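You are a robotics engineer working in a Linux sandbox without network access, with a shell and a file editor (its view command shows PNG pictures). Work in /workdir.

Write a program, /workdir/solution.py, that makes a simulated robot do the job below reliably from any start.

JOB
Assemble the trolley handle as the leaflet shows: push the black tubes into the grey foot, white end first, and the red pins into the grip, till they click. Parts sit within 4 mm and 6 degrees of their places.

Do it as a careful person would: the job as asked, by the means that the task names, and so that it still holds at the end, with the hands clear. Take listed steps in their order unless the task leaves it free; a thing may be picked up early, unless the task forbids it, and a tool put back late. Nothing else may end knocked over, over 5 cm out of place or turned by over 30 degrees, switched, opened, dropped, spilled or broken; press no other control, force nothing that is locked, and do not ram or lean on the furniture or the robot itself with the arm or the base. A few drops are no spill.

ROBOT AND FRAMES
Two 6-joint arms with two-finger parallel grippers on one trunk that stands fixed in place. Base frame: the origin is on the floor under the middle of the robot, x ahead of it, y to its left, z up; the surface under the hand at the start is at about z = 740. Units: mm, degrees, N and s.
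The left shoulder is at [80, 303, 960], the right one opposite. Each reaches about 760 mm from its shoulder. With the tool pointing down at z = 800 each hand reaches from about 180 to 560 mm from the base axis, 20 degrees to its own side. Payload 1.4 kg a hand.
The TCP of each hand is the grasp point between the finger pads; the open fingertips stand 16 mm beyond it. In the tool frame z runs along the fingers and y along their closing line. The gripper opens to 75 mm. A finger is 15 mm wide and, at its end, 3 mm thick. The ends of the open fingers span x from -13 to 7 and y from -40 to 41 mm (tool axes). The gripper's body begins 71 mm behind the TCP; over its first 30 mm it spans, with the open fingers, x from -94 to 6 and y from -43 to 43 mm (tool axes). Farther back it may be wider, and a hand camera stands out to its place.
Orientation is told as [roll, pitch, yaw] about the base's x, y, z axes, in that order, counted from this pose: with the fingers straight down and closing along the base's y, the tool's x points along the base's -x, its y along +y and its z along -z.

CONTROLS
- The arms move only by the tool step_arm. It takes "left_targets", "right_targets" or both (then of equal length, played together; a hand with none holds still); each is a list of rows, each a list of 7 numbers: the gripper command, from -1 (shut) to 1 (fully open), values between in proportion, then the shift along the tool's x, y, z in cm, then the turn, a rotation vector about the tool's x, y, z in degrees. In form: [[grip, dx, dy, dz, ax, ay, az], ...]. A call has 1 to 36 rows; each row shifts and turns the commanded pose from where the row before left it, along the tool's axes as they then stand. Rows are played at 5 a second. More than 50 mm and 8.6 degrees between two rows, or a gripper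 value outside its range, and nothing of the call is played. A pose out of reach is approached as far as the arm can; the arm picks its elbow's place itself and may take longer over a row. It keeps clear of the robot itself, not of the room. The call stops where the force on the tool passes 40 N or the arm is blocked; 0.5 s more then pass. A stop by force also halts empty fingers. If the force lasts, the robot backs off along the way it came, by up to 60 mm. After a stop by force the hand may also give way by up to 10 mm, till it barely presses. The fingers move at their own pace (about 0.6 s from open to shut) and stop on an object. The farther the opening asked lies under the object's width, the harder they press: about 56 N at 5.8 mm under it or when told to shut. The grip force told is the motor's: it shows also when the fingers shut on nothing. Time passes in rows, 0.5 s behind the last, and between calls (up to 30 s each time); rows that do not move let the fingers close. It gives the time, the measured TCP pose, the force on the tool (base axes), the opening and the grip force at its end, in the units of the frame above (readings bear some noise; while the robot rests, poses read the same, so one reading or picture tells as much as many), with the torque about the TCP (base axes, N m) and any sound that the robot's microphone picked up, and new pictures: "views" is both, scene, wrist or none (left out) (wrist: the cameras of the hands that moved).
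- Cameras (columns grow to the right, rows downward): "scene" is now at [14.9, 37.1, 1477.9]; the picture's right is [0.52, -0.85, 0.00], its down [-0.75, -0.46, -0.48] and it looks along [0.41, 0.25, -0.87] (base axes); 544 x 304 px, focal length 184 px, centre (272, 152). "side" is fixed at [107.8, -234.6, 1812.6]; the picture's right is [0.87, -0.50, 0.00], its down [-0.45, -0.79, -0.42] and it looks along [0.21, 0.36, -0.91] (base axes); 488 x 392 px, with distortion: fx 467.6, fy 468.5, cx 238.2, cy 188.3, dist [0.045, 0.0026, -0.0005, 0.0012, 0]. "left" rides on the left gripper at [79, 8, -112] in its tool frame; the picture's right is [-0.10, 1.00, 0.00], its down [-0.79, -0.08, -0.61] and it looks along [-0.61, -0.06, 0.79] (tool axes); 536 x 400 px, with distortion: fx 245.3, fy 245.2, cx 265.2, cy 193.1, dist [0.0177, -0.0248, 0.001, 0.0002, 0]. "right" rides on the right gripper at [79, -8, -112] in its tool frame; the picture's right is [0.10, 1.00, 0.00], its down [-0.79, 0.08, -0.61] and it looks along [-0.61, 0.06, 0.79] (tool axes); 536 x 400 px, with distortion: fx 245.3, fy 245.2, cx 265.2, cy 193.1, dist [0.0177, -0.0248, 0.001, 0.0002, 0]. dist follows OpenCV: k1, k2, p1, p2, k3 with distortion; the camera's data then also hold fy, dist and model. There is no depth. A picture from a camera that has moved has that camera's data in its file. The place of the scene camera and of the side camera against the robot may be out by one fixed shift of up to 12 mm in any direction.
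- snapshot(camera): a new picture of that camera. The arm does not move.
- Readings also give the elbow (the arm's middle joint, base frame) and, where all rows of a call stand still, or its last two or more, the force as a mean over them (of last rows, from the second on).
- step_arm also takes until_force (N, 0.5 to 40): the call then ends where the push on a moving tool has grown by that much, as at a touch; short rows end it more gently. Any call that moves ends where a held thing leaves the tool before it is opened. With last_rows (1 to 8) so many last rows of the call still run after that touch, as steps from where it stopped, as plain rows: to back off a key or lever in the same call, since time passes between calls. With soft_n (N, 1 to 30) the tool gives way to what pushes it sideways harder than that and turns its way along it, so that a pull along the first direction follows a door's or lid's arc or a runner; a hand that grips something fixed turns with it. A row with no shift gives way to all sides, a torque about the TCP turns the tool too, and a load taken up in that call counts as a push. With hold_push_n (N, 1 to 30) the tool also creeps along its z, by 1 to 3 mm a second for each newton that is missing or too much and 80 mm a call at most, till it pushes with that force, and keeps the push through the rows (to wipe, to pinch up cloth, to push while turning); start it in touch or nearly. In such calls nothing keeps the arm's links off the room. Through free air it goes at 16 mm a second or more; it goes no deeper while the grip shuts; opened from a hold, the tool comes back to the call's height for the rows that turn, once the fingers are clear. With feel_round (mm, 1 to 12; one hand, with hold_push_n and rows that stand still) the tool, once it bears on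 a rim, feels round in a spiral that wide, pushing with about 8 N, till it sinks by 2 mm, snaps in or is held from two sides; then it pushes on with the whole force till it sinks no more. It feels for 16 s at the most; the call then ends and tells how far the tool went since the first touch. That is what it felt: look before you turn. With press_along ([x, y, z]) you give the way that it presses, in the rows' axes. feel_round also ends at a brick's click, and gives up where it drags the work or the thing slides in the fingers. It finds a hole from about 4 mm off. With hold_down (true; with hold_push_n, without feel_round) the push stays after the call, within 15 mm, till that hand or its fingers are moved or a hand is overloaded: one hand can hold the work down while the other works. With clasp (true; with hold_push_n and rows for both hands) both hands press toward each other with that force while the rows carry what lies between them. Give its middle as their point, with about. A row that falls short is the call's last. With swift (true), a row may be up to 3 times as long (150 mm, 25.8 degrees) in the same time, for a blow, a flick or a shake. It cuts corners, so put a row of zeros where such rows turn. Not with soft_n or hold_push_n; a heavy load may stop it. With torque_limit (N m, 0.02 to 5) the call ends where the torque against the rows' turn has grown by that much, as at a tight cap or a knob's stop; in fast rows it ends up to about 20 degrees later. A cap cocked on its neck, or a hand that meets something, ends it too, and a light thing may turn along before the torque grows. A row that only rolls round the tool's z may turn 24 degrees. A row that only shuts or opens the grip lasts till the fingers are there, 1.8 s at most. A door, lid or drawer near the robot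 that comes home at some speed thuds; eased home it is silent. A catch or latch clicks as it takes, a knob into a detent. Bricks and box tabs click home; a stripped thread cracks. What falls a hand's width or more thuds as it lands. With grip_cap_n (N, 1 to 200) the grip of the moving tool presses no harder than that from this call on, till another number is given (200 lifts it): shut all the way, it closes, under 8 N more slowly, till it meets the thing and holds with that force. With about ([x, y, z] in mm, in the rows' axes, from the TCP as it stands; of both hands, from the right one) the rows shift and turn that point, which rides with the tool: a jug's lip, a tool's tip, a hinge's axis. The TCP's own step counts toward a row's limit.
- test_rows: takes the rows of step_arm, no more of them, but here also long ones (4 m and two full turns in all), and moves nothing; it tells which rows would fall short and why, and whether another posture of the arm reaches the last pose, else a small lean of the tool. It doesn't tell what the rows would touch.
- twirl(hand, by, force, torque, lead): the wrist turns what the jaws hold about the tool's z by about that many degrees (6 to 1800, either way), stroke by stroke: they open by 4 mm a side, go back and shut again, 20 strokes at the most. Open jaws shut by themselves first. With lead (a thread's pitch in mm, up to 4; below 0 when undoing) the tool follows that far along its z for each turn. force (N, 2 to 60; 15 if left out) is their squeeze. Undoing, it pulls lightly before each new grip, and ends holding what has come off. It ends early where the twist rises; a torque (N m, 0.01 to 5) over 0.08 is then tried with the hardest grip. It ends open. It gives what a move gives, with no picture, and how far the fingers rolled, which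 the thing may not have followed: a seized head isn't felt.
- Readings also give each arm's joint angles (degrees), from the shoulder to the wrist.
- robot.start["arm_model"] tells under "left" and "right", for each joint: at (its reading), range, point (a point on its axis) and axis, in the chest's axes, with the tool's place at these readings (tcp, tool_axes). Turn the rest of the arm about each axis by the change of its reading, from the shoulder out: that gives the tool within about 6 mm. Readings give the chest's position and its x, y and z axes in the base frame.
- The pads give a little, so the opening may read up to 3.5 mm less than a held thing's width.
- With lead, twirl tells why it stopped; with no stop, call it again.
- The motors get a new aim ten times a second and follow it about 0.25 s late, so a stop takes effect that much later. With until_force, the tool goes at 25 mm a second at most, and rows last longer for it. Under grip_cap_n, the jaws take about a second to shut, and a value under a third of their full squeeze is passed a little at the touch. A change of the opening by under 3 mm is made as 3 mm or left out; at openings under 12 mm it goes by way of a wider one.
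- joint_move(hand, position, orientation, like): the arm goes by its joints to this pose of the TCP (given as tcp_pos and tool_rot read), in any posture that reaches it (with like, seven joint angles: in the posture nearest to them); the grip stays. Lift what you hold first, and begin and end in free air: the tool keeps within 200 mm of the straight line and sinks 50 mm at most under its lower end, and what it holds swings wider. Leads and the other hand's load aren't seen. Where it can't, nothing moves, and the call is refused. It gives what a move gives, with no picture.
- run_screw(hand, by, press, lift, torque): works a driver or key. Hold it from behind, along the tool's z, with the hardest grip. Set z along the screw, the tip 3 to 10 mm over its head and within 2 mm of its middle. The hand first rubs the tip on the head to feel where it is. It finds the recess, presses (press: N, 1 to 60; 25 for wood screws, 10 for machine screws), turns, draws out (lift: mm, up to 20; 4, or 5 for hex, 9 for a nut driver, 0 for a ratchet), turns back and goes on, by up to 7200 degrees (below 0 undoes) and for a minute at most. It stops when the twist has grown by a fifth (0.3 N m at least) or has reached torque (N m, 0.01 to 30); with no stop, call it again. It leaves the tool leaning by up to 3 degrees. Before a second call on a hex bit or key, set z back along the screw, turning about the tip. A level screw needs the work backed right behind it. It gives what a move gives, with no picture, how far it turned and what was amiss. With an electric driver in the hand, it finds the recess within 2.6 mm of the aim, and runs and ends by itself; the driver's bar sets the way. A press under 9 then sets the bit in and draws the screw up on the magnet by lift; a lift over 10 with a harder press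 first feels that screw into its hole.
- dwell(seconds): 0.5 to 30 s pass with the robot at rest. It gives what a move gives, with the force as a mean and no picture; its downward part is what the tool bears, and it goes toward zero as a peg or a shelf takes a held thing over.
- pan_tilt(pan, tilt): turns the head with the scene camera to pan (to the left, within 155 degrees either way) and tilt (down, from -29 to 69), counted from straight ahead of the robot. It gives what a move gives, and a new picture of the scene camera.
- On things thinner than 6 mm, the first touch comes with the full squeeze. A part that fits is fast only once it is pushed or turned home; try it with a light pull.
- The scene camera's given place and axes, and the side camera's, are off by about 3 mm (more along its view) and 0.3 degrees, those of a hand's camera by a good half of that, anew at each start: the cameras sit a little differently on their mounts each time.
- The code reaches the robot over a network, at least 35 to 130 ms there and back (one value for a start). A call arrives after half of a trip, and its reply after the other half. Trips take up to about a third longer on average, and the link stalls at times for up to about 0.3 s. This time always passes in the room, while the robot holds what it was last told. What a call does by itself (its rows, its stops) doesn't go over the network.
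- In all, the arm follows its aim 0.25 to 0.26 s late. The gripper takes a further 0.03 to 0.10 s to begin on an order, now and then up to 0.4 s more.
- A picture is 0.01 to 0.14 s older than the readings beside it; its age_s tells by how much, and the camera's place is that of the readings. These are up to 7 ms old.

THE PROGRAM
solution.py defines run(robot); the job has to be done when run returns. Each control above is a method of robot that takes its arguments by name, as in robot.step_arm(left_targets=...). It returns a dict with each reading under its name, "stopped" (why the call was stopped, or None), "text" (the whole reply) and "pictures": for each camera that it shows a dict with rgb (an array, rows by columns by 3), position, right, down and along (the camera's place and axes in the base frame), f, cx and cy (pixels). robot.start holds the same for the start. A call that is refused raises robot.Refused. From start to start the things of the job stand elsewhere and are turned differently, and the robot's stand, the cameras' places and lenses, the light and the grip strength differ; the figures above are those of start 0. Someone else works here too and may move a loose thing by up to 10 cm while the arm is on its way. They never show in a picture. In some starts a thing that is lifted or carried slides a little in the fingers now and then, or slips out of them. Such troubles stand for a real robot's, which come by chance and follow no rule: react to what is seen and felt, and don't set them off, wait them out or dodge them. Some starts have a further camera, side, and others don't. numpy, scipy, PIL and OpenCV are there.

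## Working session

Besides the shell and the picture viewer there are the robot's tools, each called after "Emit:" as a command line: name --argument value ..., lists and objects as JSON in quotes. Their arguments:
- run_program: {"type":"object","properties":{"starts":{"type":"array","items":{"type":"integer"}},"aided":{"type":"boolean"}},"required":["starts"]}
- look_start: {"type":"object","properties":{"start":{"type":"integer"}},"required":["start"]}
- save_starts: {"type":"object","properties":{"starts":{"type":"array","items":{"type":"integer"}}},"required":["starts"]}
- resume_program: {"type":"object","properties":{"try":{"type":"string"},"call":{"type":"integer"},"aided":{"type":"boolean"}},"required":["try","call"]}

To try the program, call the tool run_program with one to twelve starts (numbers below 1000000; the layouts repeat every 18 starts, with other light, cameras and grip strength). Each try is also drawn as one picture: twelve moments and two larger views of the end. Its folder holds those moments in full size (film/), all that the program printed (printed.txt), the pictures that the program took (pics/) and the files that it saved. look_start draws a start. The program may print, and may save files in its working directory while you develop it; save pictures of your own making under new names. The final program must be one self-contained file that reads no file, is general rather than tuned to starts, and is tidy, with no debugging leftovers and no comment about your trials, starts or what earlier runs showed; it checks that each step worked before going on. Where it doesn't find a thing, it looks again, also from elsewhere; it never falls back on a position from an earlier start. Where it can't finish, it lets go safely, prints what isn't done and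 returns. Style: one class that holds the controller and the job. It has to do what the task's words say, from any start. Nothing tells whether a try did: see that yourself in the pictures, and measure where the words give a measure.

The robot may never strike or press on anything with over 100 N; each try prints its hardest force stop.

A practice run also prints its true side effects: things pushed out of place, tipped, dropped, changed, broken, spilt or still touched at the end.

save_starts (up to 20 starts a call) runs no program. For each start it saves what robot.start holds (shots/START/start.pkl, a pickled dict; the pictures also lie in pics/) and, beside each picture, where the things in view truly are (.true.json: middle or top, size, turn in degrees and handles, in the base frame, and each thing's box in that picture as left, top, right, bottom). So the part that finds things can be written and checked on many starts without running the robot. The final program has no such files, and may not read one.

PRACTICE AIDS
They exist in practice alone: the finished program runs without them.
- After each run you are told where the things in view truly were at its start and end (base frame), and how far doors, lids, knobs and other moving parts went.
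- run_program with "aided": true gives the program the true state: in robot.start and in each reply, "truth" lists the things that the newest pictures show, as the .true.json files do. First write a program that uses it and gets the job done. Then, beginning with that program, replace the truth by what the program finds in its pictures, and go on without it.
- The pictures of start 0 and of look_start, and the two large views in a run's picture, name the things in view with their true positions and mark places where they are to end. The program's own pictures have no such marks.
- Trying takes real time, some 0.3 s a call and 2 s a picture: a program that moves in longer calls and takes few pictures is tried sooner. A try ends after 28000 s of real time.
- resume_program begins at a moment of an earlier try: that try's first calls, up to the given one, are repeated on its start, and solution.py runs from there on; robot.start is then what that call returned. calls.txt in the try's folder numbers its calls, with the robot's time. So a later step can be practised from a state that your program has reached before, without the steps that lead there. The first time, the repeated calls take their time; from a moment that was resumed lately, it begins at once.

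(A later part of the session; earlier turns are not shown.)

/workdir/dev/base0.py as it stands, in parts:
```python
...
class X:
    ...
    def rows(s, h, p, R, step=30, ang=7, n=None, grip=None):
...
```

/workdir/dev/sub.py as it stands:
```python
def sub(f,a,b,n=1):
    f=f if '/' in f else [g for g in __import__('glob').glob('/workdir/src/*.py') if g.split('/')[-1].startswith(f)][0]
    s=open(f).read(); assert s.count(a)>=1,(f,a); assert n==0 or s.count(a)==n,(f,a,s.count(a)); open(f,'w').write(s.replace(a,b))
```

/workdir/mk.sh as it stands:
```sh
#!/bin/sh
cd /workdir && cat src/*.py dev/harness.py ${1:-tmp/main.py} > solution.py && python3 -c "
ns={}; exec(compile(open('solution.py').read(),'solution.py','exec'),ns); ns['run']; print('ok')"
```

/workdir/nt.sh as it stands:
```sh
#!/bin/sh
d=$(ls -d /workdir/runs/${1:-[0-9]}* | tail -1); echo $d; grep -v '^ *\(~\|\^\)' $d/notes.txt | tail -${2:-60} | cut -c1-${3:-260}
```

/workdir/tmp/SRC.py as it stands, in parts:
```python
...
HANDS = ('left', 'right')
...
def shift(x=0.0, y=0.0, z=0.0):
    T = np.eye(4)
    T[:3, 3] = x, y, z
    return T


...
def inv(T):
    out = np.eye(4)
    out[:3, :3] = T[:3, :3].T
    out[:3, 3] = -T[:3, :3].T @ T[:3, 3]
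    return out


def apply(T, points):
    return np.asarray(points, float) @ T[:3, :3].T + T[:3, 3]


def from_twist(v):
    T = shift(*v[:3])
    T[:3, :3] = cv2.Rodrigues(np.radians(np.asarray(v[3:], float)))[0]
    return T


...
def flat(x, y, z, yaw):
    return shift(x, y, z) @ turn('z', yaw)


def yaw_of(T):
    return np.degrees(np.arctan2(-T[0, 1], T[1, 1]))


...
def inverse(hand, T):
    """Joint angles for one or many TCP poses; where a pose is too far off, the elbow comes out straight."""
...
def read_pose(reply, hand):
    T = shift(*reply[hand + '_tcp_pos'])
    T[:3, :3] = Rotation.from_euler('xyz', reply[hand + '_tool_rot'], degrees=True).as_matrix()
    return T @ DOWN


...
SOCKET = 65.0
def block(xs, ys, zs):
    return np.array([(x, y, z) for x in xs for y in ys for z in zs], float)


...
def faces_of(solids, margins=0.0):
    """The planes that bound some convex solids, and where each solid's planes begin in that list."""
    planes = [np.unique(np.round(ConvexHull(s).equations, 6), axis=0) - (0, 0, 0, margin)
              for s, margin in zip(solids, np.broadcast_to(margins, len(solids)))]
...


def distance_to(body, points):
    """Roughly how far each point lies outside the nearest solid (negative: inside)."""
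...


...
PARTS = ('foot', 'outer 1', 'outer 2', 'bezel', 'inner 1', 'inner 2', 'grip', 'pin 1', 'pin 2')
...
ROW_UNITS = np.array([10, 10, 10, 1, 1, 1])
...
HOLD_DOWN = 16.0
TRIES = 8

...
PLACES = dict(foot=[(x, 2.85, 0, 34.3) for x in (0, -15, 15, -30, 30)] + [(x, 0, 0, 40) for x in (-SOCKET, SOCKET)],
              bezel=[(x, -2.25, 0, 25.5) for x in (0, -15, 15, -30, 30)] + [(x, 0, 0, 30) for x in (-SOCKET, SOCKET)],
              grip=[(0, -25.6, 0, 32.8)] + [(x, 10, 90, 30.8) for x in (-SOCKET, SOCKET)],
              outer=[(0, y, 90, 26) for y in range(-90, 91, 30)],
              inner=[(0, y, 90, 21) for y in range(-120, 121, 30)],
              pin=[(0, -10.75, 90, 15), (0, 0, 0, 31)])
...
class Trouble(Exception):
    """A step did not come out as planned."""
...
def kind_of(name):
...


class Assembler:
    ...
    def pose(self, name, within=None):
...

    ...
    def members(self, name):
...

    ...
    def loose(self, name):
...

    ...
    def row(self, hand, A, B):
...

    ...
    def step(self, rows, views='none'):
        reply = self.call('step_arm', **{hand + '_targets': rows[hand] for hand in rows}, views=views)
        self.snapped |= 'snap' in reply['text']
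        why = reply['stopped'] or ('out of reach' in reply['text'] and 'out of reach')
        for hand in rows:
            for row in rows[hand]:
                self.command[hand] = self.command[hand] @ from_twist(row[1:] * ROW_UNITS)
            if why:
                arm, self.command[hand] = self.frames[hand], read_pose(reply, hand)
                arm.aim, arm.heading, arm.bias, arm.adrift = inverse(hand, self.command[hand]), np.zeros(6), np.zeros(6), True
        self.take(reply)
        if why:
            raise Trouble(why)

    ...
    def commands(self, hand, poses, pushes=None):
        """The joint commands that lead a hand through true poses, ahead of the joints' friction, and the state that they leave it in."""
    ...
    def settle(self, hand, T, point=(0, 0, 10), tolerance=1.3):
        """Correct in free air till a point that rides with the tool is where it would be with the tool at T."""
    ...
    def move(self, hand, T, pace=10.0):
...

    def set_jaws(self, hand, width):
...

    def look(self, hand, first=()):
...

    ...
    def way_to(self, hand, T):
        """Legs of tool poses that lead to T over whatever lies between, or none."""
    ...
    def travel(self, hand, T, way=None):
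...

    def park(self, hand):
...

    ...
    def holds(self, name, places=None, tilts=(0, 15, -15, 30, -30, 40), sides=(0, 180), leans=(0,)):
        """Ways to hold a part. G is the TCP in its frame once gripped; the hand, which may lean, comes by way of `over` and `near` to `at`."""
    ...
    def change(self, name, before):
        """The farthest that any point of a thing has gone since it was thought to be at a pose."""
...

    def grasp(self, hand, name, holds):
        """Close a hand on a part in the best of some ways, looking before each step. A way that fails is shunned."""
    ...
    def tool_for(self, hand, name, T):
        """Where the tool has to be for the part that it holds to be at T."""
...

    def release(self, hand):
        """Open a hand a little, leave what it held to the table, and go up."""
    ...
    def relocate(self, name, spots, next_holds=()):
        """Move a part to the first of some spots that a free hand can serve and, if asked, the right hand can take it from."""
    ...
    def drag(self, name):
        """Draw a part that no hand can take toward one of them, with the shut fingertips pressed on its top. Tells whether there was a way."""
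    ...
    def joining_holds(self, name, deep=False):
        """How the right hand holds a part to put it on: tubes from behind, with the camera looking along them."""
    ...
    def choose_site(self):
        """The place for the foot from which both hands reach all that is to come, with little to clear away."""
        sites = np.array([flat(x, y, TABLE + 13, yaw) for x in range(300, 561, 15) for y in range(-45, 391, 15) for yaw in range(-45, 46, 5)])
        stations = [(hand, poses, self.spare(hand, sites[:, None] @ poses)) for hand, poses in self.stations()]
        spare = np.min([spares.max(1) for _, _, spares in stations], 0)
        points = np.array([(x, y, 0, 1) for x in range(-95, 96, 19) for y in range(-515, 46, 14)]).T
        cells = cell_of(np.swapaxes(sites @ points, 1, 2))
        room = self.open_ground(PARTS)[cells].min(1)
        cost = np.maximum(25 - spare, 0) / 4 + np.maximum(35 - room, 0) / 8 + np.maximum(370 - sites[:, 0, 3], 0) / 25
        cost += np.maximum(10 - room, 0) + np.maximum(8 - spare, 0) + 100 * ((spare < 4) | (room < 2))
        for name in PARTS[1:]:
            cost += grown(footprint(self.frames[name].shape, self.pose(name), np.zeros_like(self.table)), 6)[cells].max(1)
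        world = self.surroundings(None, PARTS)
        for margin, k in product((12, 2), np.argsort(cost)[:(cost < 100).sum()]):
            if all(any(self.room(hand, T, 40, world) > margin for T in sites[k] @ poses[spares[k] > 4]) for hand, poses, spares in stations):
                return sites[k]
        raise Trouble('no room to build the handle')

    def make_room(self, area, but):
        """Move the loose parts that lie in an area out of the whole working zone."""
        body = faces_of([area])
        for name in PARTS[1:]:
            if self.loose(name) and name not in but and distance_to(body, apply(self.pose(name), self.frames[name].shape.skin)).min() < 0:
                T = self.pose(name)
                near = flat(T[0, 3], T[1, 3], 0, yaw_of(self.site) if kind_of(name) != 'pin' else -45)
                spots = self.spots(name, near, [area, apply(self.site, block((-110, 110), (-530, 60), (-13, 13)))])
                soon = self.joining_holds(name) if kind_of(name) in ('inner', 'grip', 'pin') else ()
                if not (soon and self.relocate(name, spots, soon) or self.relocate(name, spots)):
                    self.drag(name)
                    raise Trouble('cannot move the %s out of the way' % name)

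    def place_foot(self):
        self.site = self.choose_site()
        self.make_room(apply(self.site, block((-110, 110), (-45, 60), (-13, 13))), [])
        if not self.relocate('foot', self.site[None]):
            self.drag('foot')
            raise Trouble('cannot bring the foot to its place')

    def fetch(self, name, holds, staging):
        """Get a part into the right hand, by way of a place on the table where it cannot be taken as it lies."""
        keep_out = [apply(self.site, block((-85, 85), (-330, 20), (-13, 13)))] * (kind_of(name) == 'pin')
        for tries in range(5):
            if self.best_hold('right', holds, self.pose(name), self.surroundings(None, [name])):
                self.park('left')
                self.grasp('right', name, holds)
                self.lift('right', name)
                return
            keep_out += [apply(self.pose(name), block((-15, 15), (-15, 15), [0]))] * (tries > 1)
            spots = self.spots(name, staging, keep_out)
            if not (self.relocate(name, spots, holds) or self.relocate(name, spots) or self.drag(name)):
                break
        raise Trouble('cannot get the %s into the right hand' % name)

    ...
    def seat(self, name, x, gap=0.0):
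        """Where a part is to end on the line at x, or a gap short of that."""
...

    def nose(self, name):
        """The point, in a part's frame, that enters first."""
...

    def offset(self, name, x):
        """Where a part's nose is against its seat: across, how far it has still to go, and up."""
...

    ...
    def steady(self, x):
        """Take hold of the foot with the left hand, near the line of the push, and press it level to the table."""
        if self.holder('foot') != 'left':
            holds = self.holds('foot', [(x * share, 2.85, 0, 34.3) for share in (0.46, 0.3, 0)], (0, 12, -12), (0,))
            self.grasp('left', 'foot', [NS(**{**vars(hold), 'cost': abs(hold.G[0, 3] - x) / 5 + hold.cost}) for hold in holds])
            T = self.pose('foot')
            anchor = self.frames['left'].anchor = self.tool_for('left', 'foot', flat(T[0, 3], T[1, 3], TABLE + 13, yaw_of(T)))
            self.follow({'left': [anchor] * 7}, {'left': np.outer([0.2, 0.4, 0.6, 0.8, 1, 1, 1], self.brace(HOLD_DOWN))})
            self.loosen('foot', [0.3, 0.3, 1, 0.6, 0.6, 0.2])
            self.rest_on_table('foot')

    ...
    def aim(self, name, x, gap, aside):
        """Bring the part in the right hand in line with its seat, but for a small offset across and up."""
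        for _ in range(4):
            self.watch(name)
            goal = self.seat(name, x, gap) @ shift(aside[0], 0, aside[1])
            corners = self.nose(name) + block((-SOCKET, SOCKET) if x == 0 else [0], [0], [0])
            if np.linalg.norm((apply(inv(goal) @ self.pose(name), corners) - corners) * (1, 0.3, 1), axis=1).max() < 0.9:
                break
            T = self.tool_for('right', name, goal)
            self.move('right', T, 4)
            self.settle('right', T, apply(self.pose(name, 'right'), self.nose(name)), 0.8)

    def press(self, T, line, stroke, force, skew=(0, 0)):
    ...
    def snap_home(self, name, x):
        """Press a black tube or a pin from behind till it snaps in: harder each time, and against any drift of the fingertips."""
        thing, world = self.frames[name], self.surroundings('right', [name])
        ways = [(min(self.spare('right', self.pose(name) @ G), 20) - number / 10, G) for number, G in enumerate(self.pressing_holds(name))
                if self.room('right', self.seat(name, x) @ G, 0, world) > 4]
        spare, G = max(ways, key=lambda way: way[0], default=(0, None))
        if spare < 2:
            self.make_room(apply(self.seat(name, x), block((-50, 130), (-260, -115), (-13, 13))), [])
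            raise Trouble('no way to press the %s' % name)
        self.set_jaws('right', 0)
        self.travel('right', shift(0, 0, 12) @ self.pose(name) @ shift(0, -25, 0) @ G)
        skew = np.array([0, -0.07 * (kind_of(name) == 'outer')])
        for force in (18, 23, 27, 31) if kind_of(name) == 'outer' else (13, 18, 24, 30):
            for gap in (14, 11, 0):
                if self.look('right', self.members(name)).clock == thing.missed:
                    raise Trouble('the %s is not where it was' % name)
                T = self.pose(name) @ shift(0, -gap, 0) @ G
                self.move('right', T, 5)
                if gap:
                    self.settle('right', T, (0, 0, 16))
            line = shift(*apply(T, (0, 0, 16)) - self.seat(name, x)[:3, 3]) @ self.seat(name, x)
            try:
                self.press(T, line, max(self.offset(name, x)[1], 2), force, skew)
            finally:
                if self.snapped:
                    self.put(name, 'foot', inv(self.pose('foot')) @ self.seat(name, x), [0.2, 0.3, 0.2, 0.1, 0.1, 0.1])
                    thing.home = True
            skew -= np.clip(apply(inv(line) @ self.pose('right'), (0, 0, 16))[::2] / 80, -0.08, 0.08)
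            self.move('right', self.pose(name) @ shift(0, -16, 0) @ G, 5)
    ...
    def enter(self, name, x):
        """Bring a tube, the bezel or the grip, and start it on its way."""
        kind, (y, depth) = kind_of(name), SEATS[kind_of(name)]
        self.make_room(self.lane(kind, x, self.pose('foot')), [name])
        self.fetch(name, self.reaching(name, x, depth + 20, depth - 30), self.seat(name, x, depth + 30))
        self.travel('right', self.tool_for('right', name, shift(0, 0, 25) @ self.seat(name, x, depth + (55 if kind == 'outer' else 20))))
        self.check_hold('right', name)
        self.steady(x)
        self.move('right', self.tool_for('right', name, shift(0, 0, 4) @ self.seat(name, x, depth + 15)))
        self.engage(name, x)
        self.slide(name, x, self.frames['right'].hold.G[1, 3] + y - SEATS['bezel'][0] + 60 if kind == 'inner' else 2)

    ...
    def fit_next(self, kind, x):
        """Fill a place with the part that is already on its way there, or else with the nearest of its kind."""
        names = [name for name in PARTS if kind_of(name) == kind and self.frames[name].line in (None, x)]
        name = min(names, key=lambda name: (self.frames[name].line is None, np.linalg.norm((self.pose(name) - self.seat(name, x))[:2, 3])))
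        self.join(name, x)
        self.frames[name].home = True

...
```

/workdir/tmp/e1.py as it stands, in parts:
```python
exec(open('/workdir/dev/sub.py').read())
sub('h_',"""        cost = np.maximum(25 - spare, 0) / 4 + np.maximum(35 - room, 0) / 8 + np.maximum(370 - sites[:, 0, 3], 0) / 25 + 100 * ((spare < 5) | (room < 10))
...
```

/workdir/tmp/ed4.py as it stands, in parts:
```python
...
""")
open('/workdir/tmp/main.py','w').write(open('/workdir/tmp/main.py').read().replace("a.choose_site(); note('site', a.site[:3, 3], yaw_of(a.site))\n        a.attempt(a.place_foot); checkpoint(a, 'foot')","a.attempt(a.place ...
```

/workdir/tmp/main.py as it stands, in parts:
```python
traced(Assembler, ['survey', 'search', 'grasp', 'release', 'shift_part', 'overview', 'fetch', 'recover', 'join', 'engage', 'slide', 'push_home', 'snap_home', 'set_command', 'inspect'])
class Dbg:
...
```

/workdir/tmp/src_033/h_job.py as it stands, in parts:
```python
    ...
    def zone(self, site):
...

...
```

```bash
cd /workdir; rm -rf tmp/src_039; cp -r src tmp/src_039; cat dev/sub.py; cat > tmp/e.py <<'E'
exec(open('/workdir/dev/sub.py').read())
sub('f_','''            for row in rows[hand]:
                self.command[hand] = self.command[hand] @ from_twist(row[1:] * ROW_UNITS)
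            if why:
                arm, self.command[hand] = self.frames[hand], read_pose(reply, hand)
                arm.aim, arm.heading, arm.bias, arm.adrift = inverse(hand, self.command[hand]), np.zeros(6), np.zeros(6), True
''','''            for row in rows[hand]:
                self.command[hand] = self.command[hand] @ from_twist(row[1:] * ROW_UNITS)
        for hand in HANDS if reply['stopped'] else rows if why else ():
            arm, self.command[hand] = self.frames[hand], read_pose(reply, hand)
            arm.aim, arm.heading, arm.bias, arm.adrift = inverse(hand, self.command[hand]), np.zeros(6), np.zeros(6), True
''')
sub('h_','''            if np.linalg.norm((apply(inv(goal) @ self.pose(name), corners) - corners) * (1, 0.3, 1), axis=1).max() < 0.9:
                break
            T = self.tool_for('right', name, goal)
            self.move('right', T, 4)
            self.settle('right', T, apply(self.pose(name, 'right'), self.nose(name)), 0.8)
''','''            error = np.linalg.norm((apply(inv(goal) @ self.pose(name), corners) - corners) * (1, 0.3, 1), axis=1).max()
            if error < 0.9:
                break
            T = self.tool_for('right', name, goal)
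            self.move('right', T, 4)
            self.settle('right', T, apply(self.pose(name, 'right'), self.nose(name)), 0.8)
        if min(error, np.linalg.norm(self.offset(name, x)[::2] - aside)) > 4.5:
            raise Trouble('the %s does not come into line' % name)
''')
sub('h_','''        cost += np.maximum(10 - room, 0)''','''        cost += np.maximum(320 - (sites @ (-SOCKET, -245, 0, 1))[:, 0], 0) / 8 + np.maximum(10 - room, 0)''')
sub('h_','''    def make_room(self, area, but):
        """Move the loose parts that lie in an area out of the whole working zone."""
        body = faces_of([area])
        for name in PARTS[1:]:
            if self.loose(name) and name not in but and distance_to(body, apply(self.pose(name), self.frames[name].shape.skin)).min() < 0:
                T = self.pose(name)
                near = flat(T[0, 3], T[1, 3], 0, yaw_of(self.site) if kind_of(name) != 'pin' else -45)
                spots = self.spots(name, near, [area, apply(self.site, block((-110, 110), (-530, 60), (-13, 13)))])
                soon = self.joining_holds(name) if kind_of(name) in ('inner', 'grip', 'pin') else ()
                if not (soon and self.relocate(name, spots, soon) or self.relocate(name, spots)):
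                    self.drag(name)
                    raise Trouble('cannot move the %s out of the way' % name)

    def place_foot(self):
        self.site = self.choose_site()
        self.make_room(apply(self.site, block((-110, 110), (-45, 60), (-13, 13))), [])
        if not self.relocate('foot', self.site[None]):
            self.drag('foot')
            raise Trouble('cannot bring the foot to its place')
''','''    def lying_in(self, area):
        body = faces_of([area])
        return [name for name in PARTS[1:] if self.loose(name) and distance_to(body, apply(self.pose(name), self.frames[name].shape.skin)).min() < 0]

    def put_aside(self, name, area):
        """Move a part out of an area and out of the whole working zone. Tells whether there was a way."""
        T = self.pose(name)
        near = flat(T[0, 3], T[1, 3], 0, yaw_of(self.site) if kind_of(name) != 'pin' else -45)
        spots = self.spots(name, near, [area, apply(self.site, block((-110, 110), (-530, 60), (-13, 13)))])
        soon = self.joining_holds(name) if kind_of(name) in ('inner', 'grip', 'pin') else ()
        return bool(soon) and self.relocate(name, spots, soon) or self.relocate(name, spots)

    def set_free(self, name):
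        """Improve the lie of a part that no hand can take: drag it, or take its nearest neighbour away. Tells whether there was a way."""
        points = apply(self.pose(name), self.frames[name].shape.skin)
        area = block(*zip(points.min(0) - 120, points.max(0) + 120))
        others = sorted(set(self.lying_in(area)) - {name}, key=lambda other: distance_to(self.frames[other].shape.bulk, apply(inv(self.pose(other)), points)).min())
        return self.drag(name) or any(self.put_aside(other, area) for other in others)

    def make_room(self, area, but=None):
        for name in self.lying_in(area):
            if name != but and not self.put_aside(name, area):
                self.set_free(name)
                raise Trouble('cannot move the %s out of the way' % name)

    def place_foot(self):
        self.site = self.choose_site()
        self.make_room(apply(self.site, block((-110, 110), (-45, 60), (-13, 13))))
        if not self.relocate('foot', self.site[None]):
            self.set_free('foot')
            raise Trouble('cannot bring the foot to its place')

    def strayed(self):
        return self.change('foot', self.site) > 30

    def bring_back(self):
        """Return the work to its site after someone has moved it: the bare foot is carried, a longer piece is slid."""
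        if self.loose('foot'):
            return self.place_foot()
        points = np.vstack([apply(self.pose(name, 'foot'), self.frames[name].shape.skin) for name in self.members('foot')])
        points = np.vstack([points, apply(inv(self.site) @ self.pose('foot'), points)])
        self.make_room(apply(self.site, block(*zip(points.min(0) - 10, points.max(0) + 10))))
        self.park('right')
        self.grasp('left', 'foot', self.holds('foot', PLACES['foot'][:3], (0, 12, -12), (0,)))
        self.move('left', self.tool_for('left', 'foot', shift(0, 0, 1) @ self.site), 4)
        self.release('left')
        self.look('left', self.members('foot'))
''')
sub('h_','''self.relocate(name, spots) or self.drag(name)):''','''self.relocate(name, spots) or self.set_free(name)):''')
sub('h_','''for hold in holds])
            T = self.pose('foot')
''','''for hold in holds])
            if self.strayed():
                raise Trouble('the foot has left its site')
            T = self.pose('foot')
''')
sub('h_','''        spare, G = max(ways, key=lambda way: way[0], default=(0, None))
        if spare < 2:
            self.make_room(apply(self.seat(name, x), block((-50, 130), (-260, -115), (-13, 13))), [])
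            raise Trouble('no way to press the %s' % name)
        self.set_jaws('right', 0)
        self.travel('right', shift(0, 0, 12) @ self.pose(name) @ shift(0, -25, 0) @ G)
''','''        self.set_jaws('right', 0)
        for spare, G in sorted(ways, key=lambda way: -way[0])[:9]:
            behind = shift(0, 0, 12) @ self.pose(name) @ shift(0, -25, 0) @ G
            route = spare > 2 and self.way_to('right', behind)
            if route:
                break
        else:
            self.release('left')
            self.make_room(apply(self.seat(name, x), block((-50, 130), (-260, -115), (-13, 13))))
            raise Trouble('no way to press the %s' % name)
        self.travel('right', behind, route)
''')
sub('h_','''self.pose('foot')), [name])''','''self.pose('foot')), name)''')
sub('i_','''        names = [name for name in PARTS if kind_of(name) == kind and''','''        if self.strayed():
            self.bring_back()
        names = [name for name in PARTS if kind_of(name) == kind and''')
sub('d_','TRIES = 8','TRIES = 10')
E
python3 tmp/e.py; grep -n "def block" -A4 src/*.py; grep -n "make_room" src/*.py
```

```text
def sub(f,a,b,n=1):
    f=f if '/' in f else [g for g in __import__('glob').glob('/workdir/src/*.py') if g.split('/')[-1].startswith(f)][0]
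    s=open(f).read(); assert s.count(a)>=1,(f,a); assert n==0 or s.count(a)==n,(f,a,s.count(a)); open(f,'w').write(s.replace(a,b))
src/b_shapes.py:10:def block(xs, ys, zs):
src/b_shapes.py-11-    return np.array([(x, y, z) for x in xs for y in ys for z in zs], float)
src/b_shapes.py-12-
src/b_shapes.py-13-
src/b_shapes.py-14-def sleeve(x, outer, bore):
src/h_job.py:74:    def make_room(self, area, but=None):
src/h_job.py:82:        self.make_room(apply(self.site, block((-110, 110), (-45, 60), (-13, 13))))
src/h_job.py:96:        self.make_room(apply(self.site, block(*zip(points.min(0) - 10, points.max(0) + 10))))
src/h_job.py:263:            self.make_room(apply(self.seat(name, x), block((-50, 130), (-260, -115), (-13, 13))))
src/h_job.py:314:        self.make_room(self.lane(kind, x, self.pose('foot')), name)
```

```bash
cd /workdir; cat > tmp/e.py <<'E'
exec(open('/workdir/dev/sub.py').read())
sub('h_','''            self.release('left')
            self.make_room(''','''            self.make_room(''')
sub('h_','''        return self.change('foot', self.site) > 30''','''        points = [(0, 0, 0), (0, -150, 0)]
        return np.linalg.norm(apply(self.pose('foot'), points) - apply(self.site, points), axis=1).max() > 30''')
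E
python3 tmp/e.py; python3 - <<'E'
s=open('/workdir/tmp/main.py').read()
s=s.replace("'set_command', 'inspect'])","'set_command', 'inspect', 'drag', 'set_free', 'put_aside', 'bring_back'])")
open('/workdir/tmp/main.py','w').write(s)
E
./mk.sh
```

```text
ok
```

Emit:
run_program --starts '[115,123,136,125,143,100,105,107,97,95,154,161]' --aided true

```text
start 115: the program ran to its end; ended at 1321 s after 1024 calls; force stops 0; side effects: none; picture: runs/040_start115/film.png
truly, at the start (base frame, mm): handle foot middle [381.0, 379.0, 753.0], turned 36.0 degrees; guide bezel middle [419.0, 513.0, 753.0], turned -26.0 degrees; inner tube middle [182.0, -19.0, 747.0], turned 10.0 degrees; inner tube middle [250.0, -33.0, 747.0], turned -3.0 degrees; hand grip middle [372.0, 79.0, 753.0], turned -71.0 degrees; outer tube middle [196.0, 387.0, 749.0], turned -1.0 degrees; outer tube middle [252.0, 335.0, 749.0], turned 4.0 degrees; lock pin middle [498.0, -97.0, 748.0], turned 102.0 degrees; lock pin middle [498.0, 63.0, 748.0], turned 4.0 degrees; pin block middle [228.0, -265.0, 750.0], turned -90.0 degrees
truly, at the end (base frame, mm): handle foot middle [413.0, 308.0, 753.0], turned -4.0 degrees; guide bezel middle [398.0, 89.0, 753.0], turned -4.0 degrees; inner tube middle [468.0, 166.0, 753.0], turned -4.0 degrees; inner tube middle [338.0, 175.0, 753.0], turned -4.0 degrees; hand grip middle [394.0, 25.0, 753.0], turned -94.0 degrees; outer tube middle [470.0, 196.0, 753.0], turned -4.0 degrees; outer tube middle [340.0, 205.0, 753.0], turned -4.0 degrees; lock pin middle [460.0, 46.0, 760.0], turned -58.0 degrees; lock pin middle [331.0, 55.0, 760.0], turned -73.0 degrees; pin block middle [228.0, -265.0, 750.0], turned -90.0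 degrees
Trouble: the foot has left its site
DONE

start 123: the program ran to its end; ended at 1715 s after 1195 calls; force stops 0; side effects: none; picture: runs/040_start123/film.png
truly, at the start (base frame, mm): handle foot middle [428.0, 387.0, 753.0], turned -32.0 degrees; guide bezel middle [426.0, 530.0, 753.0], turned 2.0 degrees; inner tube middle [256.0, 17.0, 747.0], turned -5.0 degrees; inner tube middle [313.0, -43.0, 747.0], turned -1.0 degrees; hand grip middle [416.0, 110.0, 753.0], turned 21.0 degrees; outer tube middle [253.0, 312.0, 749.0], turned -3.0 degrees; outer tube middle [306.0, 340.0, 749.0], turned 3.0 degrees; lock pin middle [362.0, -189.0, 748.0], turned -67.0 degrees; lock pin middle [418.0, -309.0, 748.0], turned 136.0 degrees; pin block middle [278.0, -265.0, 750.0], turned -90.0 degrees
truly, at the end (base frame, mm): handle foot middle [386.0, 255.0, 753.0], turned 9.0 degrees; guide bezel middle [419.0, 39.0, 753.0], turned 9.0 degrees; inner tube middle [342.0, 110.0, 753.0], turned 9.0 degrees; inner tube middle [471.0, 128.0, 753.0], turned 9.0 degrees; hand grip middle [429.0, -25.0, 753.0], turned -82.0 degrees; outer tube middle [338.0, 139.0, 753.0], turned 9.0 degrees; outer tube middle [466.0, 159.0, 753.0], turned 9.0 degrees; lock pin middle [489.0, 9.0, 760.0], turned 80.0 degrees; lock pin middle [361.0, -9.0, 760.0], turned -92.0 degrees; pin block middle [278.0, -265.0, 750.0], turned -90.0 degrees
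Trouble: the bezel does not come into line
Trouble: the bezel does not come into line
Trouble: the bezel does not come into line
Trouble: the bezel does not come into line
Trouble: the bezel does not come into line
Trouble: the inner 1 is not where it was
Trouble: the pin 1 is not where it was
Trouble: the pin 1 is not where it was
DONE

start 136: the program ran to its end; ended at 941 s after 5128 calls; force stops 0; side effects: none; picture: runs/040_start136/film.png
truly, at the start (base frame, mm): handle foot middle [379.0, 319.0, 753.0], turned 10.0 degrees; guide bezel middle [391.0, 522.0, 753.0], turned 19.0 degrees; inner tube middle [304.0, 19.0, 747.0], turned -5.0 degrees; inner tube middle [176.0, -14.0, 747.0], turned 2.0 degrees; hand grip middle [437.0, -21.0, 753.0], turned 20.0 degrees; outer tube middle [183.0, 254.0, 749.0], turned -9.0 degrees; outer tube middle [255.0, 330.0, 749.0], turned 3.0 degrees; lock pin middle [459.0, -223.0, 748.0], turned -142.0 degrees; lock pin middle [233.0, -139.0, 748.0], turned -55.0 degrees; pin block middle [228.0, -265.0, 750.0], turned -90.0 degrees; leaflet middle [657.0, 147.0, 873.0], turned -79.0 degrees
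truly, at the end (base frame, mm): handle foot middle [382.0, 327.0, 753.0], turned 5.0 degrees; guide bezel middle [389.0, 545.0, 753.0], turned 5.0 degrees; inner tube middle [341.0, -376.0, 747.0], turned 5.0 degrees; inner tube middle [176.0, -14.0, 747.0], turned 2.0 degrees; hand grip middle [462.0, -296.0, 753.0], turned -85.0 degrees; outer tube middle [183.0, 254.0, 749.0], turned -9.0 degrees; outer tube middle [327.0, 214.0, 751.0], turned 5.0 degrees; lock pin middle [459.0, -223.0, 748.0], turned -142.0 degrees; lock pin middle [233.0, -139.0, 748.0], turned -55.0 degrees; pin block middle [228.0, -265.0, 750.0], turned -90.0 degrees
Trouble: stopped in row 6 (right hand): the held thing left the tool; the commanded pose is now the measured one
Trouble: no way to take the outer 1
Trouble: no way to take the outer 1
Trouble: cannot get the outer 1 into the right hand
Trouble: cannot get the outer 1 into the right hand
Trouble: cannot get the outer 1 into the right hand
Trouble: cannot get the outer 1 into the right hand
Trouble: cannot get the outer 1 into the right hand
Trouble: cannot get the outer 1 into the right hand
Trouble: cannot get the outer 1 into the right hand
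Trouble: cannot get the outer 1 into the right hand
EXC Trouble('gave up') drive:2068 > body:2110 > must:2099

start 125: the program ran to its end; ended at 640 s after 406 calls; force stops 0; side effects: none; picture: runs/040_start125/film.png
truly, at the start (base frame, mm): handle foot middle [687.0, 54.0, 753.0], turned -26.0 degrees; guide bezel middle [781.0, 163.0, 753.0], turned -68.0 degrees; inner tube middle [247.0, -85.0, 747.0], turned -38.0 degrees; inner tube middle [332.0, -188.0, 747.0], turned -59.0 degrees; hand grip middle [278.0, -545.0, 753.0], turned -36.0 degrees; outer tube middle [513.0, 173.0, 749.0], turned -51.0 degrees; outer tube middle [602.0, 176.0, 749.0], turned -45.0 degrees; lock pin middle [538.0, -194.0, 748.0], turned 140.0 degrees; lock pin middle [416.0, -220.0, 748.0], turned -164.0 degrees; leaflet middle [728.0, -265.0, 873.0], turned -140.0 degrees
truly, at the end (base frame, mm): handle foot middle [431.0, 24.0, 753.0], turned -11.0 degrees; guide bezel middle [380.0, -263.0, 753.0], turned -25.0 degrees; inner tube middle [481.0, -505.0, 747.0], turned -9.0 degrees; inner tube middle [233.0, -172.0, 747.0], turned -9.0 degrees; hand grip middle [301.0, -473.0, 753.0], turned -34.0 degrees; outer tube middle [347.0, -70.0, 751.0], turned -11.0 degrees; outer tube middle [475.0, -94.0, 751.0], turned -11.0 degrees; lock pin middle [538.0, -194.0, 748.0], turned 140.0 degrees; lock pin middle [384.0, -572.0, 746.0], turned 97.0 degrees; tape measure middle [382.0, -735.0, 773.0], turned -110.0 degrees; leaflet middle [728.0, -265.0, 873.0], turned -140.0 degrees
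Trouble: no free way for the left hand
Trouble: no free way for the left hand
Trouble: no free way for the left hand
Trouble: no free way for the left hand
Trouble: no free way for the left hand
Trouble: no free way for the left hand
Trouble: no free way for the left hand
Trouble: no free way for the left hand
Trouble: no free way for the left hand
Trouble: no free way for the left hand
EXC Trouble('gave up') drive:2068 > body:2110 > must:2099

start 143: the program ran to its end; ended at 741 s after 483 calls; force stops 0; side effects: none; picture: runs/040_start143/film.png
truly, at the start (base frame, mm): handle foot middle [687.0, 54.0, 753.0], turned -26.0 degrees; guide bezel middle [781.0, 163.0, 753.0], turned -68.0 degrees; inner tube middle [247.0, -85.0, 747.0], turned -38.0 degrees; inner tube middle [332.0, -188.0, 747.0], turned -59.0 degrees; hand grip middle [278.0, -545.0, 753.0], turned -36.0 degrees; outer tube middle [513.0, 173.0, 749.0], turned -51.0 degrees; outer tube middle [602.0, 176.0, 749.0], turned -45.0 degrees; lock pin middle [538.0, -194.0, 748.0], turned 140.0 degrees; lock pin middle [416.0, -220.0, 748.0], turned -164.0 degrees; leaflet middle [728.0, -265.0, 873.0], turned -140.0 degrees
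truly, at the end (base frame, mm): handle foot middle [432.0, 35.0, 753.0], turned -10.0 degrees; guide bezel middle [338.0, -221.0, 753.0], turned -10.0 degrees; inner tube middle [441.0, -575.0, 747.0], turned -60.0 degrees; inner tube middle [430.0, -637.0, 747.0], turned -60.0 degrees; hand grip middle [278.0, -545.0, 753.0], turned -36.0 degrees; outer tube middle [349.0, -59.0, 751.0], turned -10.0 degrees; outer tube middle [478.0, -81.0, 751.0], turned -10.0 degrees; lock pin middle [538.0, -194.0, 748.0], turned 140.0 degrees; lock pin middle [501.0, -444.0, 746.0], turned 107.0 degrees; tape measure middle [382.0, -735.0, 773.0], turned -110.0 degrees; leaflet middle [728.0, -265.0, 873.0], turned -140.0 degrees
Trouble: stopped in row 6 (right hand): the held thing left the tool; the commanded pose is now the measured one
Trouble: no way to take the pin 1
Trouble: no free way for the left hand
Trouble: no free way for the left hand
Trouble: no free way for the left hand
Trouble: no free way for the left hand
Trouble: no free way for the left hand
Trouble: no free way for the left hand
Trouble: no free way for the left hand
Trouble: no free way for the left hand
Trouble: no free way for the left hand
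EXC Trouble('gave up') drive:2068 > body:2110 > must:2099

start 100: the program ran to its end; ended at 1150 s after 2479 calls; force stops 0; side effects: none; picture: runs/040_start100/film.png
truly, at the start (base frame, mm): handle foot middle [379.0, 319.0, 753.0], turned 10.0 degrees; guide bezel middle [391.0, 522.0, 753.0], turned 19.0 degrees; inner tube middle [304.0, 19.0, 747.0], turned -5.0 degrees; inner tube middle [176.0, -14.0, 747.0], turned 2.0 degrees; hand grip middle [437.0, -21.0, 753.0], turned 20.0 degrees; outer tube middle [183.0, 254.0, 749.0], turned -9.0 degrees; outer tube middle [255.0, 330.0, 749.0], turned 3.0 degrees; lock pin middle [459.0, -223.0, 748.0], turned -142.0 degrees; lock pin middle [233.0, -139.0, 748.0], turned -55.0 degrees; pin block middle [228.0, -265.0, 750.0], turned -90.0 degrees; leaflet middle [657.0, 147.0, 873.0], turned -79.0 degrees
truly, at the end (base frame, mm): handle foot middle [385.0, 332.0, 753.0], turned 5.0 degrees; guide bezel middle [406.0, 115.0, 753.0], turned 5.0 degrees; inner tube middle [333.0, 189.0, 753.0], turned 5.0 degrees; inner tube middle [176.0, -14.0, 747.0], turned 2.0 degrees; hand grip middle [460.0, -296.0, 753.0], turned -85.0 degrees; outer tube middle [460.0, 231.0, 753.0], turned 5.0 degrees; outer tube middle [330.0, 219.0, 753.0], turned 5.0 degrees; lock pin middle [459.0, -223.0, 748.0], turned -142.0 degrees; lock pin middle [284.0, -361.0, 746.0], turned 117.0 degrees; pin block middle [228.0, -265.0, 750.0], turned -90.0 degrees
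Trouble: the outer 2 has moved
Trouble: cannot get the inner 2 into the right hand
Trouble: cannot get the inner 2 into the right hand
Trouble: cannot get the inner 2 into the right hand
Trouble: cannot get the inner 2 into the right hand
Trouble: cannot get the inner 2 into the right hand
Trouble: cannot get the inner 2 into the right hand
Trouble: cannot get the inner 2 into the right hand
Trouble: cannot get the inner 2 into the right hand
Trouble: cannot get the inner 2 into the right hand
Trouble: cannot get the inner 2 into the right hand
EXC Trouble('gave up') drive:2068 > body:2110 > must:2099

start 105: the program ran to its end; ended at 1276 s after 850 calls; force stops 0; side effects: none; picture: runs/040_start105/film.png
truly, at the start (base frame, mm): handle foot middle [428.0, 387.0, 753.0], turned -32.0 degrees; guide bezel middle [426.0, 530.0, 753.0], turned 2.0 degrees; inner tube middle [256.0, 17.0, 747.0], turned -5.0 degrees; inner tube middle [313.0, -43.0, 747.0], turned -1.0 degrees; hand grip middle [416.0, 110.0, 753.0], turned 21.0 degrees; outer tube middle [253.0, 312.0, 749.0], turned -3.0 degrees; outer tube middle [306.0, 340.0, 749.0], turned 3.0 degrees; lock pin middle [362.0, -189.0, 748.0], turned -67.0 degrees; lock pin middle [418.0, -309.0, 748.0], turned 136.0 degrees; pin block middle [278.0, -265.0, 750.0], turned -90.0 degrees; leaflet middle [673.0, 33.0, 873.0], turned -77.0 degrees
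truly, at the end (base frame, mm): handle foot middle [417.0, 322.0, 753.0], turned -3.0 degrees; guide bezel middle [406.0, 104.0, 753.0], turned -2.0 degrees; inner tube middle [346.0, 189.0, 753.0], turned -3.0 degrees; inner tube middle [475.0, 182.0, 753.0], turned -3.0 degrees; hand grip middle [403.0, 40.0, 753.0], turned -93.0 degrees; outer tube middle [347.0, 219.0, 753.0], turned -3.0 degrees; outer tube middle [477.0, 212.0, 753.0], turned -3.0 degrees; lock pin middle [340.0, 69.0, 760.0], turned -110.0 degrees; lock pin middle [470.0, 62.0, 760.0], turned -92.0 degrees; pin block middle [278.0, -265.0, 750.0], turned -90.0 degrees
DONE

start 107: the program ran to its end; ended at 1360 s after 838 calls; force stops 0; side effects: none; picture: runs/040_start107/film.png
truly, at the start (base frame, mm): handle foot middle [687.0, 54.0, 753.0], turned -26.0 degrees; guide bezel middle [781.0, 163.0, 753.0], turned -68.0 degrees; inner tube middle [247.0, -85.0, 747.0], turned -38.0 degrees; inner tube middle [332.0, -188.0, 747.0], turned -59.0 degrees; hand grip middle [278.0, -545.0, 753.0], turned -36.0 degrees; outer tube middle [513.0, 173.0, 749.0], turned -51.0 degrees; outer tube middle [602.0, 176.0, 749.0], turned -45.0 degrees; lock pin middle [538.0, -194.0, 748.0], turned 140.0 degrees; lock pin middle [416.0, -220.0, 748.0], turned -164.0 degrees; leaflet middle [728.0, -265.0, 873.0], turned -140.0 degrees
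truly, at the end (base frame, mm): handle foot middle [434.0, 33.0, 753.0], turned -12.0 degrees; guide bezel middle [391.0, -182.0, 753.0], turned -11.0 degrees; inner tube middle [471.0, -114.0, 753.0], turned -11.0 degrees; inner tube middle [343.0, -88.0, 753.0], turned -11.0 degrees; hand grip middle [379.0, -244.0, 753.0], turned -101.0 degrees; outer tube middle [349.0, -59.0, 753.0], turned -12.0 degrees; outer tube middle [477.0, -85.0, 753.0], turned -12.0 degrees; lock pin middle [448.0, -232.0, 760.0], turned -63.0 degrees; lock pin middle [320.0, -207.0, 760.0], turned 161.0 degrees; tape measure middle [382.0, -735.0, 773.0], turned -110.0 degrees; pin block middle [115.0, -278.0, 750.0], turned -135.0 degrees
DONE

start 97: the program ran to its end; ended at 1222 s after 971 calls; force stops 0; side effects: none; picture: runs/040_start97/film.png
truly, at the start (base frame, mm): handle foot middle [381.0, 379.0, 753.0], turned 36.0 degrees; guide bezel middle [419.0, 513.0, 753.0], turned -26.0 degrees; inner tube middle [182.0, -19.0, 747.0], turned 10.0 degrees; inner tube middle [250.0, -33.0, 747.0], turned -3.0 degrees; hand grip middle [372.0, 79.0, 753.0], turned -71.0 degrees; outer tube middle [196.0, 387.0, 749.0], turned -1.0 degrees; outer tube middle [252.0, 335.0, 749.0], turned 4.0 degrees; lock pin middle [498.0, -97.0, 748.0], turned 102.0 degrees; lock pin middle [498.0, 63.0, 748.0], turned 4.0 degrees; pin block middle [228.0, -265.0, 750.0], turned -90.0 degrees; leaflet middle [679.0, 178.0, 873.0], turned -90.0 degrees
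truly, at the end (base frame, mm): handle foot middle [403.0, 227.0, 753.0], turned 5.0 degrees; guide bezel middle [421.0, 8.0, 753.0], turned 5.0 degrees; inner tube middle [479.0, 95.0, 753.0], turned 5.0 degrees; inner tube middle [349.0, 84.0, 753.0], turned 5.0 degrees; hand grip middle [426.0, -55.0, 753.0], turned -85.0 degrees; outer tube middle [476.0, 125.0, 753.0], turned 5.0 degrees; outer tube middle [347.0, 114.0, 753.0], turned 5.0 degrees; lock pin middle [359.0, -35.0, 760.0], turned -35.0 degrees; lock pin middle [489.0, -24.0, 760.0], turned -52.0 degrees; pin block middle [228.0, -265.0, 750.0], turned -90.0 degrees
DONE

start 95: the program ran to its end; ended at 1190 s after 751 calls; force stops 0; side effects: none; picture: runs/040_start95/film.png
truly, at the start (base frame, mm): handle foot middle [463.0, 338.0, 753.0], turned 18.0 degrees; guide bezel middle [390.0, 504.0, 753.0], turned 17.0 degrees; inner tube middle [242.0, -12.0, 747.0], turned 9.0 degrees; inner tube middle [359.0, -69.0, 747.0], turned 10.0 degrees; hand grip middle [443.0, -338.0, 753.0], turned 66.0 degrees; outer tube middle [242.0, 363.0, 749.0], turned 5.0 degrees; outer tube middle [324.0, 217.0, 749.0], turned -2.0 degrees; lock pin middle [476.0, -121.0, 748.0], turned 160.0 degrees; lock pin middle [377.0, 107.0, 748.0], turned -169.0 degrees; pin block middle [278.0, -265.0, 750.0], turned -90.0 degrees; leaflet middle [726.0, 74.0, 873.0], turned -100.0 degrees
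truly, at the end (base frame, mm): handle foot middle [380.0, 323.0, 753.0], turned 6.0 degrees; guide bezel middle [403.0, 106.0, 753.0], turned 6.0 degrees; inner tube middle [330.0, 180.0, 753.0], turned 6.0 degrees; inner tube middle [459.0, 194.0, 753.0], turned 6.0 degrees; hand grip middle [410.0, 42.0, 753.0], turned -84.0 degrees; outer tube middle [327.0, 210.0, 753.0], turned 6.0 degrees; outer tube middle [456.0, 224.0, 753.0], turned 6.0 degrees; lock pin middle [343.0, 61.0, 759.0], turned -79.0 degrees; lock pin middle [472.0, 74.0, 760.0], turned -108.0 degrees; pin block middle [278.0, -265.0, 750.0], turned -90.0 degrees
DONE

start 154: the program ran to its end; ended at 680 s after 2763 calls; force stops 0; side effects: none; picture: runs/040_start154/film.png
truly, at the start (base frame, mm): handle foot middle [379.0, 319.0, 753.0], turned 10.0 degrees; guide bezel middle [391.0, 522.0, 753.0], turned 19.0 degrees; inner tube middle [304.0, 19.0, 747.0], turned -5.0 degrees; inner tube middle [176.0, -14.0, 747.0], turned 2.0 degrees; hand grip middle [437.0, -21.0, 753.0], turned 20.0 degrees; outer tube middle [183.0, 254.0, 749.0], turned -9.0 degrees; outer tube middle [255.0, 330.0, 749.0], turned 3.0 degrees; lock pin middle [459.0, -223.0, 748.0], turned -142.0 degrees; lock pin middle [233.0, -139.0, 748.0], turned -55.0 degrees; pin block middle [228.0, -265.0, 750.0], turned -90.0 degrees; leaflet middle [657.0, 147.0, 873.0], turned -79.0 degrees
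truly, at the end (base frame, mm): handle foot middle [379.0, 140.0, 753.0], turned 6.0 degrees; guide bezel middle [414.0, 549.0, 753.0], turned 5.0 degrees; inner tube middle [577.0, -229.0, 747.0], turned 6.0 degrees; inner tube middle [176.0, -14.0, 747.0], turned 2.0 degrees; hand grip middle [437.0, -21.0, 753.0], turned 20.0 degrees; outer tube middle [183.0, 254.0, 749.0], turned -9.0 degrees; outer tube middle [477.0, 376.0, 749.0], turned 6.0 degrees; lock pin middle [459.0, -223.0, 748.0], turned -142.0 degrees; pin block middle [228.0, -265.0, 750.0], turned -90.0 degrees
Trouble: the inner 1 is not where it was
Trouble: cannot get the outer 2 into the right hand
Trouble: cannot get the outer 2 into the right hand
Trouble: cannot get the outer 2 into the right hand
Trouble: cannot get the outer 2 into the right hand
Trouble: cannot get the outer 2 into the right hand
Trouble: cannot get the outer 2 into the right hand
Trouble: cannot get the outer 2 into the right hand
Trouble: cannot get the outer 2 into the right hand
Trouble: cannot get the outer 2 into the right hand
Trouble: cannot get the outer 2 into the right hand
EXC Trouble('gave up') drive:2068 > body:2110 > must:2099

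start 161: the program ran to its end; ended at 700 s after 508 calls; force stops 0; side effects: none; picture: runs/040_start161/film.png
truly, at the start (base frame, mm): handle foot middle [687.0, 54.0, 753.0], turned -26.0 degrees; guide bezel middle [781.0, 163.0, 753.0], turned -68.0 degrees; inner tube middle [247.0, -85.0, 747.0], turned -38.0 degrees; inner tube middle [332.0, -188.0, 747.0], turned -59.0 degrees; hand grip middle [278.0, -545.0, 753.0], turned -36.0 degrees; outer tube middle [513.0, 173.0, 749.0], turned -51.0 degrees; outer tube middle [602.0, 176.0, 749.0], turned -45.0 degrees; lock pin middle [538.0, -194.0, 748.0], turned 140.0 degrees; lock pin middle [416.0, -220.0, 748.0], turned -164.0 degrees; leaflet middle [728.0, -265.0, 873.0], turned -140.0 degrees
truly, at the end (base frame, mm): handle foot middle [430.0, 26.0, 753.0], turned -11.0 degrees; guide bezel middle [358.0, -231.0, 753.0], turned -11.0 degrees; inner tube middle [254.0, -164.0, 747.0], turned -10.0 degrees; inner tube middle [476.0, -517.0, 747.0], turned -10.0 degrees; hand grip middle [278.0, -545.0, 753.0], turned -36.0 degrees; outer tube middle [346.0, -67.0, 751.0], turned -11.0 degrees; outer tube middle [474.0, -91.0, 751.0], turned -11.0 degrees; lock pin middle [538.0, -194.0, 748.0], turned 140.0 degrees; lock pin middle [399.0, -559.0, 748.0], turned -53.0 degrees; tape measure middle [382.0, -735.0, 773.0], turned -110.0 degrees; leaflet middle [728.0, -265.0, 873.0], turned -140.0 degrees
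Trouble: the inner 2 has moved
Trouble: no free way for the left hand
Trouble: no free way for the left hand
Trouble: no free way for the left hand
Trouble: no free way for the left hand
Trouble: no free way for the left hand
Trouble: no free way for the left hand
Trouble: no free way for the left hand
Trouble: no free way for the left hand
Trouble: no free way for the left hand
Trouble: no free way for the left hand
EXC Trouble('gave up') drive:2068 > body:2110 > must:2099
```

```bash
cd /workdir; for s in 125 143 161; do ./nt.sh 040_start$s 900 200 | grep -v "^     true\|^shove" | awk '/CK 1outer/{f=1} f' | head -16; echo; done
```

```text
CK 1outer call 366 t 562.1
[366 562s] join bezel 0
[366 562s] fetch bezel
[366 562s] set_free bezel
[366 562s] drag bezel
[376 585s] search
[379 592s] overview
[387 608s] shift_part left bezel
[387 608s] grasp left bezel
[402 634s] release left
PRINT Trouble: no free way for the left hand
   at Trouble attempt:1968 > fit_next:1989 > join:1938 > enter:1894 > fetch:1688 > park:1212 > travel:1206
[406 640s] recover
[406 640s] search
[406 640s] join bezel 0
[406 640s] fetch bezel

CK 1outer call 386 t 572.4
[386 572s] join bezel 0
[386 572s] put_aside pin 1
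[386 572s] shift_part right pin 1
[388 578s] grasp right pin 1
PRINT Trouble: no way to take the pin 1
   at Trouble attempt:1968 > fit_next:1989 > join:1938 > enter:1893 > make_room:1655 > put_aside:1644 > relocate:1537 > shift_part:1460 > grasp:1362
[391 584s] recover
[391 584s] search
[395 589s] join bezel 0
[395 589s] put_aside pin 1
[397 591s] shift_part right pin 1
[397 591s] grasp right pin 1
[414 617s] release right
[418 622s] fetch bezel
[418 622s] set_free bezel

CK 1outer call 444 t 583.3
[444 583s] join bezel 0
[444 583s] fetch bezel
[444 583s] set_free bezel
[444 583s] drag bezel
[454 606s] search
[457 612s] overview
[463 625s] shift_part left bezel
[463 625s] grasp left bezel
[483 657s] release left
[487 662s] shift_part left bezel
[487 662s] grasp left bezel
[504 695s] release left
PRINT Trouble: no free way for the left hand
   at Trouble attempt:1968 > fit_next:1989 > join:1938 > enter:1894 > fetch:1688 > park:1212 > travel:1206
[508 700s] recover
```

```bash
cd /workdir
for s in 136 154; do ./nt.sh 040_start$s 900 170 | grep -v "^     true\|^shove" | head -48; echo; done
```

```text
/workdir/runs/040_start136
[0 0s] survey
[0 0s] overview
[33 67s] search
[33 67s] overview
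CK survey call 47 t 93.1
[53 102s] shift_part left foot
[53 102s] grasp left foot
[68 124s] release left
site [390. 330. 753.] 5.0
CK foot call 72 t 128.9
[72 129s] join outer 1 -65.0
[72 129s] put_aside inner 1
[125 135s] shift_part left inner 1
[125 135s] grasp left inner 1
[142 162s] release left
[146 167s] put_aside grip
[146 167s] shift_part right grip
[148 174s] grasp right grip
[164 203s] release right
[168 209s] fetch outer 1
[169 209s] grasp right outer 1
PRINT Trouble: stopped in row 6 (right hand): the held thing left the tool; the commanded pose is now the measured one
   at Trouble attempt:1968 > fit_next:1989 > join:1938 > enter:1894 > fetch:1690 > lift:1403 > move:1132 > follow:1119 > send:1073 > step:1093
[178 223s] recover
[178 223s] set_command right
[179 224s] set_command left
[180 225s] search
[188 239s] overview
[202 263s] join outer 2 -65.0
[202 263s] fetch outer 2
[204 265s] grasp right outer 2
[220 290s] grasp left foot
[229 304s] engage outer 2 -65.0
[238 318s] slide outer 2 -65.0 2
[239 321s] release right
[242 325s] snap_home outer 2 -65.0
press [255] 18 skew [ 0. -7.] stroke 2.0 tips [ 2.4 -0.2 -1. ] 
press [265] 23 skew [-3.  -5.7] stroke 2.9 tips [ 2.9  1.1 -0.4] SNAP
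[267 365s] release left
CK 0outer call 270 t 369.8
[270 370s] join outer 1 65.0
[270 370s] fetch outer 1
[413 392s] shift_part left outer 1
[413 392s] grasp left outer 1
PRINT Trouble: no way to take the outer 1
   at Trouble attempt:1968 > fit_next:1989 > join:1938 > enter:1894 > fetch:1694 > relocate:1537 > shift_part:1460 > grasp:1362
[414 392s] recover

/workdir/runs/040_start154
[0 0s] survey
[0 0s] overview
[33 69s] search
[33 69s] overview
CK survey call 42 t 84.7
[42 85s] put_aside inner 1
[96 95s] shift_part left inner 1
[96 95s] grasp left inner 1
PRINT Trouble: the inner 1 is not where it was
   at Trouble attempt:1968 > place_foot:1661 > make_room:1655 > put_aside:1644 > relocate:1537 > shift_part:1460 > grasp:1357 > come_over:1371
[100 104s] recover
[100 104s] search
[106 119s] put_aside inner 1
[157 129s] shift_part right inner 1
[157 129s] grasp right inner 1
[172 156s] release right
[181 169s] shift_part left foot
[181 169s] grasp left foot
[196 191s] release left
site [375. 135. 753.] 5.0
CK foot call 200 t 196.4
[200 196s] join outer 2 -65.0
[200 196s] fetch outer 2
[297 211s] set_free outer 2
[297 211s] drag outer 2
[297 211s] put_aside inner 2
[297 211s] put_aside outer 1
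[339 211s] shift_part left outer 1
[339 211s] grasp left outer 1
[356 257s] release left
[581 281s] set_free outer 2
[581 281s] drag outer 2
[581 281s] put_aside inner 2
[581 281s] put_aside bezel
[582 281s] shift_part left bezel
[582 281s] grasp left bezel
[596 324s] release left
[819 346s] set_free outer 2
[819 346s] drag outer 2
[819 346s] put_aside inner 2
PRINT Trouble: cannot get the outer 2 into the right hand
   at Trouble attempt:1968 > fit_next:1989 > join:1938 > enter:1894 > fetch:1696
[819 346s] recover
[819 346s] search
[819 346s] join outer 2 -65.0
[819 346s] fetch outer 2
[1035 346s] set_free outer 2
```

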